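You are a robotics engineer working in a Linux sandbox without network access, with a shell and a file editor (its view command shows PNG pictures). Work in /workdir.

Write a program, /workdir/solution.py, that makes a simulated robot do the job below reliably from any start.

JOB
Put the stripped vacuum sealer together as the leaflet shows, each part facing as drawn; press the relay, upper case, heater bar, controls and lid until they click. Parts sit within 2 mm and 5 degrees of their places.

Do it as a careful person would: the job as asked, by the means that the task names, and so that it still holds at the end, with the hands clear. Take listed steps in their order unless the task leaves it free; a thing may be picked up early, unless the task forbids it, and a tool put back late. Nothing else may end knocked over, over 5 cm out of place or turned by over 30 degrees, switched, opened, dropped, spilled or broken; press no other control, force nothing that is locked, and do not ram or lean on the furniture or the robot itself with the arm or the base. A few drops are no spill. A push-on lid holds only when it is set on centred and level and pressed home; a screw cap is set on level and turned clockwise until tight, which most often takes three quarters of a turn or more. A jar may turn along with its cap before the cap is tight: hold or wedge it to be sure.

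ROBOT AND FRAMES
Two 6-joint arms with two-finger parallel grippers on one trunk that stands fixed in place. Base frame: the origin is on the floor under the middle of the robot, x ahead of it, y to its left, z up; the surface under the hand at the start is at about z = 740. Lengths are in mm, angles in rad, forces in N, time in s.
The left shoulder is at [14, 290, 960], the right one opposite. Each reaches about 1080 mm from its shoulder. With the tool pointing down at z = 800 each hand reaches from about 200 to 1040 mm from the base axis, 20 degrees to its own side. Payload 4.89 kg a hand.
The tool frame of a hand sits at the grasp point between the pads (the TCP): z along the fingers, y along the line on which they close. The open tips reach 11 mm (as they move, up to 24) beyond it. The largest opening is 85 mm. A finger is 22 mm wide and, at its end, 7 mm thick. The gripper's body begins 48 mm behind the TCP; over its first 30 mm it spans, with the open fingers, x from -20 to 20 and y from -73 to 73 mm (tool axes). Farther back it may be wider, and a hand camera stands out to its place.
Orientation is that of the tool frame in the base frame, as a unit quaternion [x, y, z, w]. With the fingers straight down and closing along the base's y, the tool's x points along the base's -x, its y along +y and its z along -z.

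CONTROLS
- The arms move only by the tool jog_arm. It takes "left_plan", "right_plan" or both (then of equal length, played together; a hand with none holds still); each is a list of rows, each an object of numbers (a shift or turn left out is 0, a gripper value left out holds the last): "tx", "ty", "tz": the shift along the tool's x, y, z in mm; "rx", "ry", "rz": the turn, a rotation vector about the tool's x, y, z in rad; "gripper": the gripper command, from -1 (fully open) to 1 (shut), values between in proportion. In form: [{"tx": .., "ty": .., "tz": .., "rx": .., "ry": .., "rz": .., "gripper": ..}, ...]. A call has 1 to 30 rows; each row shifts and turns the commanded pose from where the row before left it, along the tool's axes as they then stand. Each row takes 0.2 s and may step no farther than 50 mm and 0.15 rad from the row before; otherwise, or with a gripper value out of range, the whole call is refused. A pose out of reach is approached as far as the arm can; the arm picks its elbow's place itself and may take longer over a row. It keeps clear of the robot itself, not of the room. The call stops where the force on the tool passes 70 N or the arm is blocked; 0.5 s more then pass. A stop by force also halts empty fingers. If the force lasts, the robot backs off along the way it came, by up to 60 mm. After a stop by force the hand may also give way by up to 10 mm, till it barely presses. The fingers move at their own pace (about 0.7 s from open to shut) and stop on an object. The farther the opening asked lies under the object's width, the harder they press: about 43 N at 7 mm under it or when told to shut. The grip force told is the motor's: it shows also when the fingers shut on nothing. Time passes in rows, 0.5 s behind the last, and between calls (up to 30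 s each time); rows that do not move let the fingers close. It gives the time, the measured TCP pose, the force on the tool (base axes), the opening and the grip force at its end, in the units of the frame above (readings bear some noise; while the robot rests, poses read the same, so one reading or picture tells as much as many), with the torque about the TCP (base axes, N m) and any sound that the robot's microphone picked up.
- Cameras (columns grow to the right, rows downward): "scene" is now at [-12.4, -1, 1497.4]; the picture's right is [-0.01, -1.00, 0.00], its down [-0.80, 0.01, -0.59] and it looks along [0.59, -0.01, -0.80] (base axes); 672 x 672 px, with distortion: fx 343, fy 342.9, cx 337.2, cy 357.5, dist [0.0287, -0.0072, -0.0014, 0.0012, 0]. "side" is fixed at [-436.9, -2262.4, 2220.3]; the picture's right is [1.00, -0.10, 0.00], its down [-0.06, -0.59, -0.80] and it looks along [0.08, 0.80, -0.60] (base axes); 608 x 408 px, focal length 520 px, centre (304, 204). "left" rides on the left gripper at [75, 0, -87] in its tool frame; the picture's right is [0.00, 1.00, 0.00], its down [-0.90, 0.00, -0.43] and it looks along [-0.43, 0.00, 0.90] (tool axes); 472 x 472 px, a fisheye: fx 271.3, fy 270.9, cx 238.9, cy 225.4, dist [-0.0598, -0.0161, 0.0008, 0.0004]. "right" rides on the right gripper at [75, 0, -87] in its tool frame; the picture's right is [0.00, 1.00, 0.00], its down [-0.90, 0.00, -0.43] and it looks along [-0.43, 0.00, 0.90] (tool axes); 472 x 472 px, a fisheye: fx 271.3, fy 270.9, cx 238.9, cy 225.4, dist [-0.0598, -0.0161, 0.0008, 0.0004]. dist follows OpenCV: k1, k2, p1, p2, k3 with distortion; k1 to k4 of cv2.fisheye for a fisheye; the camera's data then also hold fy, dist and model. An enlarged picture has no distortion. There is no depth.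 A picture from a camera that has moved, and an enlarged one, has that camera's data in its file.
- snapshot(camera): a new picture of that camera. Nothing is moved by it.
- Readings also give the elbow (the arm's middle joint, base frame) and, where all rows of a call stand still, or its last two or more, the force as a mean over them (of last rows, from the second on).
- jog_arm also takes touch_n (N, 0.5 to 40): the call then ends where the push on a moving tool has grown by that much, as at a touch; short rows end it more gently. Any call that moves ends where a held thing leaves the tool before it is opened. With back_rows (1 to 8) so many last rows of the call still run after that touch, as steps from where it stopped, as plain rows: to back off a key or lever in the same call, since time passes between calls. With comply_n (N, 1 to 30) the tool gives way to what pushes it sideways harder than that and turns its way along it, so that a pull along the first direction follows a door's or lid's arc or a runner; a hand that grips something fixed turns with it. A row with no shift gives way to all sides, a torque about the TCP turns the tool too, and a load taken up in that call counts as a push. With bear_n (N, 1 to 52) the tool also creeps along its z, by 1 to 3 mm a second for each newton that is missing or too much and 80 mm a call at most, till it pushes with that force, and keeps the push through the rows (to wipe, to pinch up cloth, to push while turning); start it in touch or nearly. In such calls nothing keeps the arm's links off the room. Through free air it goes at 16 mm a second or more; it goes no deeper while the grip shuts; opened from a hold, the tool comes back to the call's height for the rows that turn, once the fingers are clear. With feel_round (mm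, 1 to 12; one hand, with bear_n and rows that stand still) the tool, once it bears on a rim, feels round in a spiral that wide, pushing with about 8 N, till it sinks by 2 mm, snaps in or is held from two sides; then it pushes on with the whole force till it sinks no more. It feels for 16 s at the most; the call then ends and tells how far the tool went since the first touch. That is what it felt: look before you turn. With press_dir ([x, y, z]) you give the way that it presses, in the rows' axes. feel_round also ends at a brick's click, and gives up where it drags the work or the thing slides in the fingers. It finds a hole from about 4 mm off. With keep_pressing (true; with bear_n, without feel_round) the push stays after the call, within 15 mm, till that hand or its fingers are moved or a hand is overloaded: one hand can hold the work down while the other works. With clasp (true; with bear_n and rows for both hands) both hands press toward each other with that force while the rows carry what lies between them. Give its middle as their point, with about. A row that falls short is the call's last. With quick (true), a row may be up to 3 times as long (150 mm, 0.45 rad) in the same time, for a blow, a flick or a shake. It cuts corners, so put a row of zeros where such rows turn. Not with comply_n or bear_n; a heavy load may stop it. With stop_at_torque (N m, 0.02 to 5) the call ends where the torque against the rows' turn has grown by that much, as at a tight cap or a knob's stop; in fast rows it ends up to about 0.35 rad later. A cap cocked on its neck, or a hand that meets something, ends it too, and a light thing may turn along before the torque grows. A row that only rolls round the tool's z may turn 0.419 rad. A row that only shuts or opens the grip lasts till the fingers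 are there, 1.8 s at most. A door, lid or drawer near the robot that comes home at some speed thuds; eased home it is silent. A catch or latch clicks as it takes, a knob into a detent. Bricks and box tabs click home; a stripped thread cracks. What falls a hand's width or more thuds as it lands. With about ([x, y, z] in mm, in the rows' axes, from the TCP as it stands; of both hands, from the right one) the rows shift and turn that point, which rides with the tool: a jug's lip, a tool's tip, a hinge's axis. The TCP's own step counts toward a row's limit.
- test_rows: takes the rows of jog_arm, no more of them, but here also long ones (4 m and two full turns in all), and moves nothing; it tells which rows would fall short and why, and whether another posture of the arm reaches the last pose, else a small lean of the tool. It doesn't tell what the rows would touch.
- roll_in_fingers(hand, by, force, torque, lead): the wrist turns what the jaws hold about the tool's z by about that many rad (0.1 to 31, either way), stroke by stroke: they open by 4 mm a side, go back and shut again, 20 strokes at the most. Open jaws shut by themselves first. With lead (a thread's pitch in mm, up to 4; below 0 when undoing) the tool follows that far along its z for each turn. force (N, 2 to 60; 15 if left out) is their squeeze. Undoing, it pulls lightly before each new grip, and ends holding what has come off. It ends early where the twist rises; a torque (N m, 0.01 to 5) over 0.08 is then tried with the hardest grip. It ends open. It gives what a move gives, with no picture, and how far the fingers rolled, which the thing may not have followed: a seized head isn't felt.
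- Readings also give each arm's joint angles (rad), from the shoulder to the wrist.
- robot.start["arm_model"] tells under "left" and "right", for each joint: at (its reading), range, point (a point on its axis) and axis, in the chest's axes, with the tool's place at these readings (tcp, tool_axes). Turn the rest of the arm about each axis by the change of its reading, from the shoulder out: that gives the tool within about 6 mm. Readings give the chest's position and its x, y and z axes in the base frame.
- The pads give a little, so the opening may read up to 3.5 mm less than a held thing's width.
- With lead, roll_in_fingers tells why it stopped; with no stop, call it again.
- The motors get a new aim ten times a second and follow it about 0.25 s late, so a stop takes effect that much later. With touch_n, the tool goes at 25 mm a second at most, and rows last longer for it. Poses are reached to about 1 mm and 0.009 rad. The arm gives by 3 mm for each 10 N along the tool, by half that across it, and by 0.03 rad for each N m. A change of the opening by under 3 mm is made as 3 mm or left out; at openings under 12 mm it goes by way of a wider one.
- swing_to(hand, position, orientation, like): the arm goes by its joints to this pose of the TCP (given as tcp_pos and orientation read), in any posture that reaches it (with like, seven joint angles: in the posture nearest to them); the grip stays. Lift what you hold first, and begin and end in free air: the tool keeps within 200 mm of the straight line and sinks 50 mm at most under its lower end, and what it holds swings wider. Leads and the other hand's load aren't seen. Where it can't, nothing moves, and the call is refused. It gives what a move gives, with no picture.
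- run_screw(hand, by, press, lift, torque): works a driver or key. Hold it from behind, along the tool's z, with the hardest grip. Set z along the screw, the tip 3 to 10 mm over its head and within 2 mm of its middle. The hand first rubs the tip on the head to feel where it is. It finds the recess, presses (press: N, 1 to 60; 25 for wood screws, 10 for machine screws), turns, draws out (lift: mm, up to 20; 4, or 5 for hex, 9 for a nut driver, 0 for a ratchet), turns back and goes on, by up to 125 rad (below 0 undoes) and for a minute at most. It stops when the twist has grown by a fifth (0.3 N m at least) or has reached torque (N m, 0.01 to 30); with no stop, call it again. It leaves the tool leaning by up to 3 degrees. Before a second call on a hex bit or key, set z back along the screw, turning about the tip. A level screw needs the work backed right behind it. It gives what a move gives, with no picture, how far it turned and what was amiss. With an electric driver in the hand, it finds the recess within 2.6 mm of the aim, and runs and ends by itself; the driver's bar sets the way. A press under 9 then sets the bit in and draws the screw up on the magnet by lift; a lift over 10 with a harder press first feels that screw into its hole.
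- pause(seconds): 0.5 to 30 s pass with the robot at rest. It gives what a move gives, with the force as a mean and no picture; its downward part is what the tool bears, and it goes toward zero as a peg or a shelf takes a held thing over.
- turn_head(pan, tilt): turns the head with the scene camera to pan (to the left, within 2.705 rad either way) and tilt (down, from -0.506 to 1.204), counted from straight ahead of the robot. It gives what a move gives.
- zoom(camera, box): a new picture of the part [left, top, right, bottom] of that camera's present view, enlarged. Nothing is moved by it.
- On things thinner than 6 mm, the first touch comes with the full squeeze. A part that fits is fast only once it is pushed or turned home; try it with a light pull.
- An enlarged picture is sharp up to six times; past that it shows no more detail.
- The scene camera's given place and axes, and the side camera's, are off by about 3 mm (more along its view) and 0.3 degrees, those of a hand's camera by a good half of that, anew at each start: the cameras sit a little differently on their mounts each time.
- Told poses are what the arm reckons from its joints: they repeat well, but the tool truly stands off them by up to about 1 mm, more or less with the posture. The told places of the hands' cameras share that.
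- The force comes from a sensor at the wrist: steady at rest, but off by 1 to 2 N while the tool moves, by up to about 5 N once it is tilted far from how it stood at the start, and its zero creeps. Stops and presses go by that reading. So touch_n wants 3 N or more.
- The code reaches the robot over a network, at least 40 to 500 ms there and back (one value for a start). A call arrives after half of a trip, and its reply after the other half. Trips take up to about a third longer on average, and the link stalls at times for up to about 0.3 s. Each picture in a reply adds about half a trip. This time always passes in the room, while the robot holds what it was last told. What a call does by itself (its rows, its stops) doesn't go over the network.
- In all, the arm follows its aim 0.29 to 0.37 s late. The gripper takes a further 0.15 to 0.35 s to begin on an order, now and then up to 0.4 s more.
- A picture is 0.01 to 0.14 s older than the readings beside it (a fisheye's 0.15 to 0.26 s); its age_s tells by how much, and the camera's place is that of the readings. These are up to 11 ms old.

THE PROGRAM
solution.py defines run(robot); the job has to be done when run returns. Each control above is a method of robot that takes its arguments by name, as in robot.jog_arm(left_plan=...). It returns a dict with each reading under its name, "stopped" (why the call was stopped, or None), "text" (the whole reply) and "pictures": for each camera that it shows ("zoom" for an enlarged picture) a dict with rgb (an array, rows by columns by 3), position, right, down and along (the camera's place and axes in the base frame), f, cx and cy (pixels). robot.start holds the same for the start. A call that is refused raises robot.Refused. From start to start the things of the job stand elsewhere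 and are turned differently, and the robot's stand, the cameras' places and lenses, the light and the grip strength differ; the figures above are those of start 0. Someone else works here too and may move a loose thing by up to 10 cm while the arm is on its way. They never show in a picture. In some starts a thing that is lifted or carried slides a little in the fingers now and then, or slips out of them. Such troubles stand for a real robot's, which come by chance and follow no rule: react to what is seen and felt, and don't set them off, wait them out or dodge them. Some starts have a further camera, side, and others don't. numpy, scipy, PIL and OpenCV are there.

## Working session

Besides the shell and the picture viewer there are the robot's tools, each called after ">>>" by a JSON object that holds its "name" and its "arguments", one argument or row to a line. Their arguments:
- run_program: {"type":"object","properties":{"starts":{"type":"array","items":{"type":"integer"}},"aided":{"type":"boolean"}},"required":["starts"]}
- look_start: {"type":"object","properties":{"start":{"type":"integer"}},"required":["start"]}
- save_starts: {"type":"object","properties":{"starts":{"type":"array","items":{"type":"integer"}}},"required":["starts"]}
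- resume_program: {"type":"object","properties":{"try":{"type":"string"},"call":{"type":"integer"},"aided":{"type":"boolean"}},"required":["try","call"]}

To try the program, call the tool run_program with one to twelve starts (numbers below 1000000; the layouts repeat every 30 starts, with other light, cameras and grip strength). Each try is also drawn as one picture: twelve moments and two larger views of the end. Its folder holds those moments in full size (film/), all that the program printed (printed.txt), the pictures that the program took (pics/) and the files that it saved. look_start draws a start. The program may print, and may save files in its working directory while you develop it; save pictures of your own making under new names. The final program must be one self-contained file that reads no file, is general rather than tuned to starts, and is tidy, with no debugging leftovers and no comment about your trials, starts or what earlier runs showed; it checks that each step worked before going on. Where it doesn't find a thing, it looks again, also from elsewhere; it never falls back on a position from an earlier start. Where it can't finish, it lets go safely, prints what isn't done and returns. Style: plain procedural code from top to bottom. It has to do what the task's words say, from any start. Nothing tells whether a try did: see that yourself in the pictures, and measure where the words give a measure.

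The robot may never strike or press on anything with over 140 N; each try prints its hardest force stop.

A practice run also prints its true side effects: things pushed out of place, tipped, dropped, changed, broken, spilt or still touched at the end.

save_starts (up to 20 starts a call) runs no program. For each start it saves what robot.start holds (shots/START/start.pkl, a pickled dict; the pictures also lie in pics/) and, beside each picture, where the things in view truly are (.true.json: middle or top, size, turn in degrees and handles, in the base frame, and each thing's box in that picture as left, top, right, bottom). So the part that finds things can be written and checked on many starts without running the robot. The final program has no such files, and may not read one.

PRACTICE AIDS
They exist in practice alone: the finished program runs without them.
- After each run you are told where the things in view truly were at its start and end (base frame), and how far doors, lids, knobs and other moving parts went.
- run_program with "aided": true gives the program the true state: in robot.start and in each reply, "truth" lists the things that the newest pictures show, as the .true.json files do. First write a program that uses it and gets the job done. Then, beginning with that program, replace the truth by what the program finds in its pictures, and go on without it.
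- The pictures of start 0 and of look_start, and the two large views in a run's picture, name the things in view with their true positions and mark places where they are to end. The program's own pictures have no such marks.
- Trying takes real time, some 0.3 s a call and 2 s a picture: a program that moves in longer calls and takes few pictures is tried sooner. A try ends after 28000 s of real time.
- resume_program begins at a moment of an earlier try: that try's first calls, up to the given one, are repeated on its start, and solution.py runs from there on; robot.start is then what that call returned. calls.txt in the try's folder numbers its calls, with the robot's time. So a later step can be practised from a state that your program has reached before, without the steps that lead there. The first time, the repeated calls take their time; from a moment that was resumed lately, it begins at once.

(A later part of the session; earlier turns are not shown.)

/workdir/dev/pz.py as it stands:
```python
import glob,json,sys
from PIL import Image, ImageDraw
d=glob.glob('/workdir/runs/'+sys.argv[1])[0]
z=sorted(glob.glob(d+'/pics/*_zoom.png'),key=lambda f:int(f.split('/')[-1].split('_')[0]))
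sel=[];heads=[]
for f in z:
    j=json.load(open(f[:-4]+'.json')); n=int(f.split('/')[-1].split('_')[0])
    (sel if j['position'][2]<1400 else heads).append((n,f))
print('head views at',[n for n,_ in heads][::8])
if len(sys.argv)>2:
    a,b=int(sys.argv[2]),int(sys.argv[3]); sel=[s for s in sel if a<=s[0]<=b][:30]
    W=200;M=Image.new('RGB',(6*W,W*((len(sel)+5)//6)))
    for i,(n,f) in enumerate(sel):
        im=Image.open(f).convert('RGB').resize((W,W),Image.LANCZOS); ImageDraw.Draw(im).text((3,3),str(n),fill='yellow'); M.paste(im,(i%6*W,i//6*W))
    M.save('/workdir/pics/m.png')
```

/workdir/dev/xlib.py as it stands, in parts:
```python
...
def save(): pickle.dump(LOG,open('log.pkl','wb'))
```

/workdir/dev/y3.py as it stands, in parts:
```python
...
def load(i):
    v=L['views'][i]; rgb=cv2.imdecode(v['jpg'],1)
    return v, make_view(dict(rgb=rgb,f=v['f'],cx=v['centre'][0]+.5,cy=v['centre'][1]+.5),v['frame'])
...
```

View /workdir/pics/m.png

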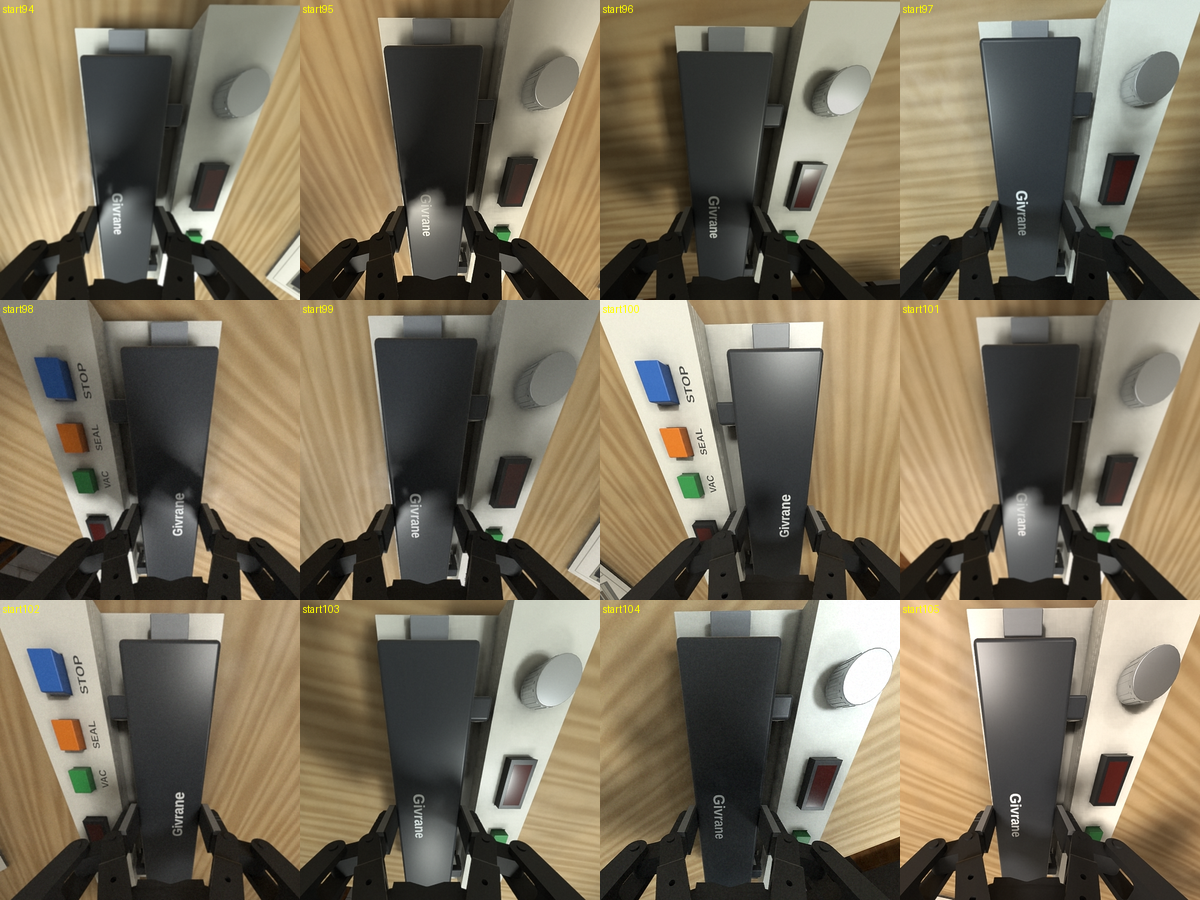

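View /workdir/pics/n.png

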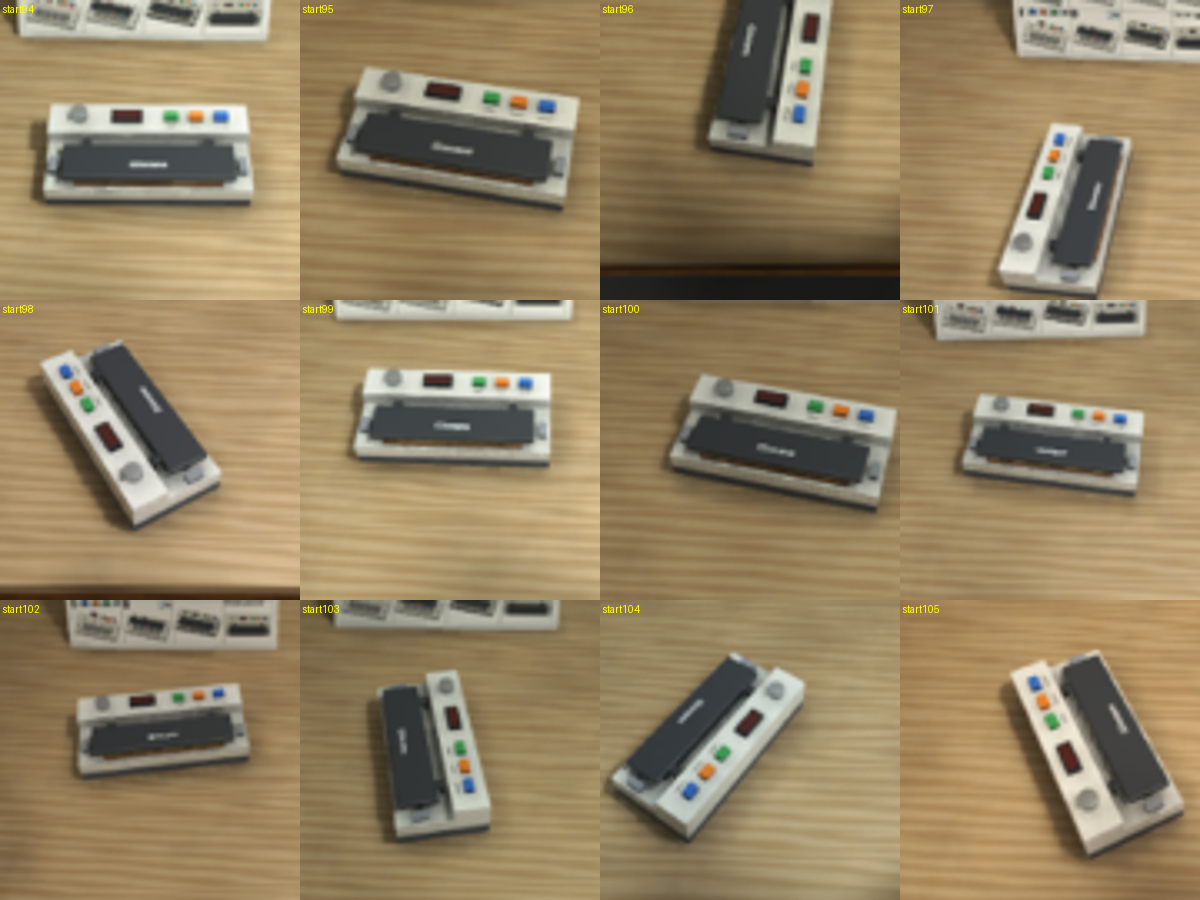

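```bash
cd /workdir && python3 dev/pz.py 064_start102; python3 dev/pz.py 064_start94; python3 dev/pz.py 064_start95; python3 - <<'E'
import glob,json
from PIL import Image, ImageDraw
d='/workdir/runs/064_start102'
z=sorted(glob.glob(d+'/pics/*_zoom.png'),key=lambda f:int(f.split('/')[-1].split('_')[0]))
sel=[(int(f.split('/')[-1].split('_')[0]),f) for f in z if json.load(open(f[:-4]+'.json'))['position'][2]<1400]
print(len(sel),sel[-1][0])
sel=sel[-150:]
W=120;C=13;M=Image.new('RGB',(C*W,W*((len(sel)+C-1)//C)))
for i,(n,f) in enumerate(sel):
    im=Image.open(f).convert('RGB').resize((W,W),Image.LANCZOS); ImageDraw.Draw(im).text((2,2),str(n),fill='yellow'); M.paste(im,(i%C*W,i//C*W))
M.save('/workdir/pics/m.png')
E
```

```text
head views at [15, 120, 698, 975, 1008, 1037]
head views at [14, 596]
head views at [14, 642]
248 1103
```

View /workdir/pics/m.png

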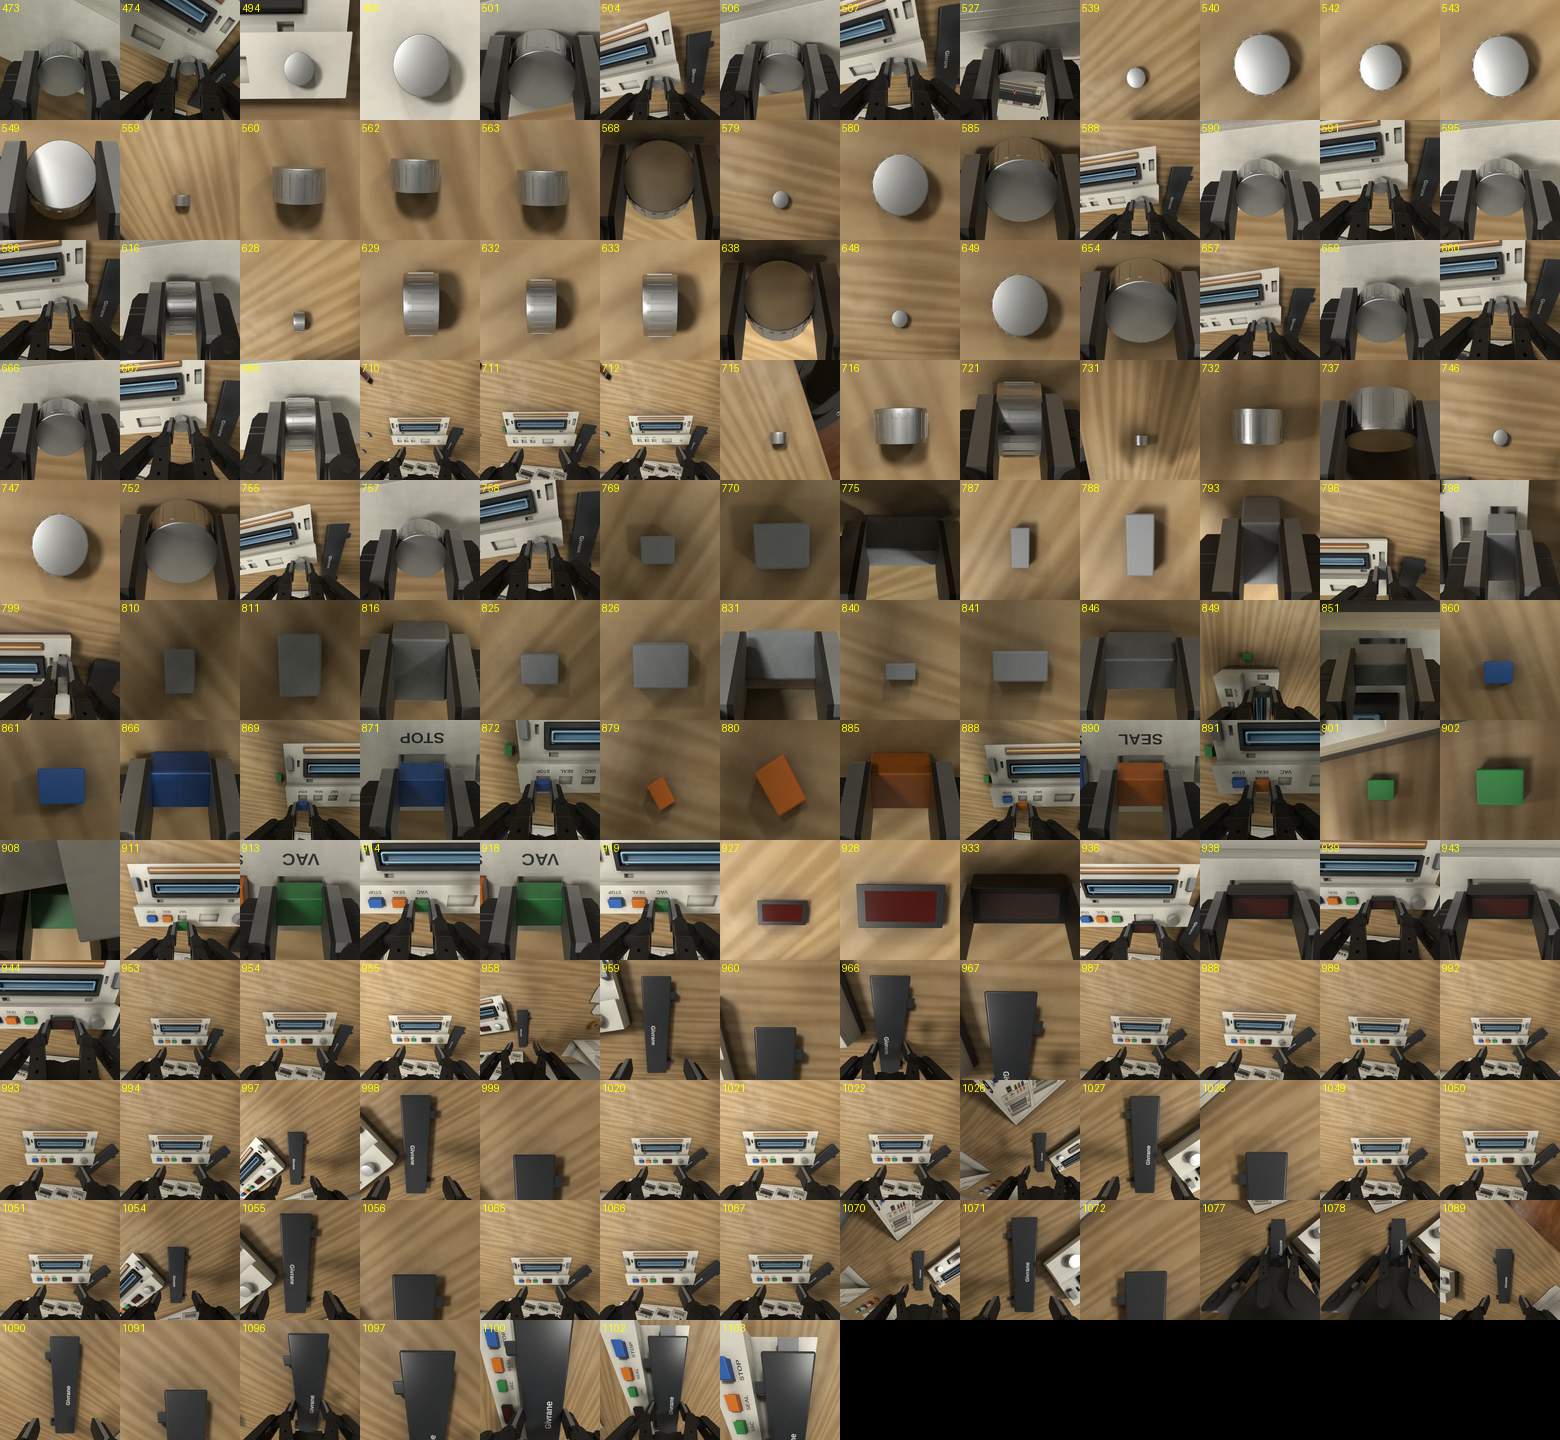

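```bash
cd /workdir && python3 - <<'E'
import glob,json
from PIL import Image, ImageDraw
def zs(s):
    z=sorted(glob.glob(f'/workdir/runs/064_start{s}/pics/*_zoom.png'),key=lambda f:int(f.split('/')[-1].split('_')[0]))
    return [(int(f.split('/')[-1].split('_')[0]),f,json.load(open(f[:-4]+'.json'))['position'][2]>1400) for f in z]
rows=[]
for s,h in ((94,596),(95,642),(102,120)):
    z=[(n,f) for n,f,hd in zs(s) if not hd]
    rows.append([(f'{s}:{n}',f) for n,f in [x for x in z if x[0]<h-8][-3:]+[x for x in z if x[0]>h][:3]])
z=dict((n,f) for n,f,_ in zs(102))
rows.append([(f'102:{n}',z[n]) for n in (936,939,954,1055,1071,1066)])
W=250;M=Image.new('RGB',(6*W,4*W))
for j,r in enumerate(rows):
    for i,(t,f) in enumerate(r):
        im=Image.open(f).convert('RGB').resize((W,W),Image.LANCZOS); ImageDraw.Draw(im).text((2,2),t,fill='yellow'); M.paste(im,(i*W,j*W))
M.save('/workdir/pics/m.png')
E
md5sum solution.py runs/064_start102/solution.py
```

```text
2708f1a2bd8af815418eaa0d1f55b130  solution.py
2708f1a2bd8af815418eaa0d1f55b130  runs/064_start102/solution.py
```

View /workdir/pics/m.png

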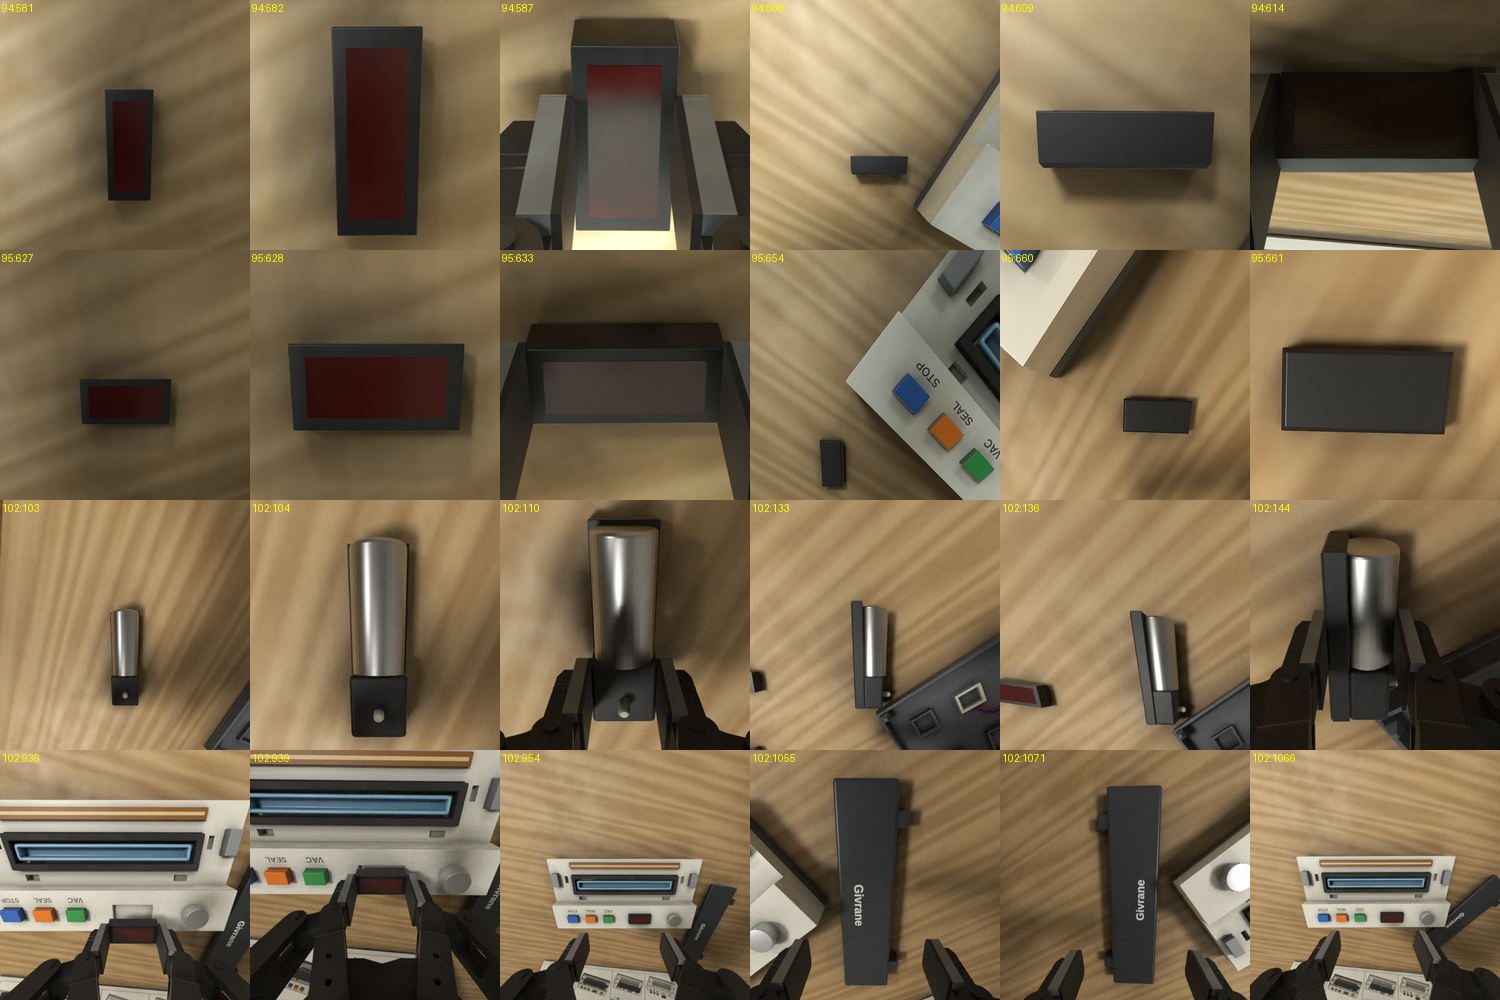

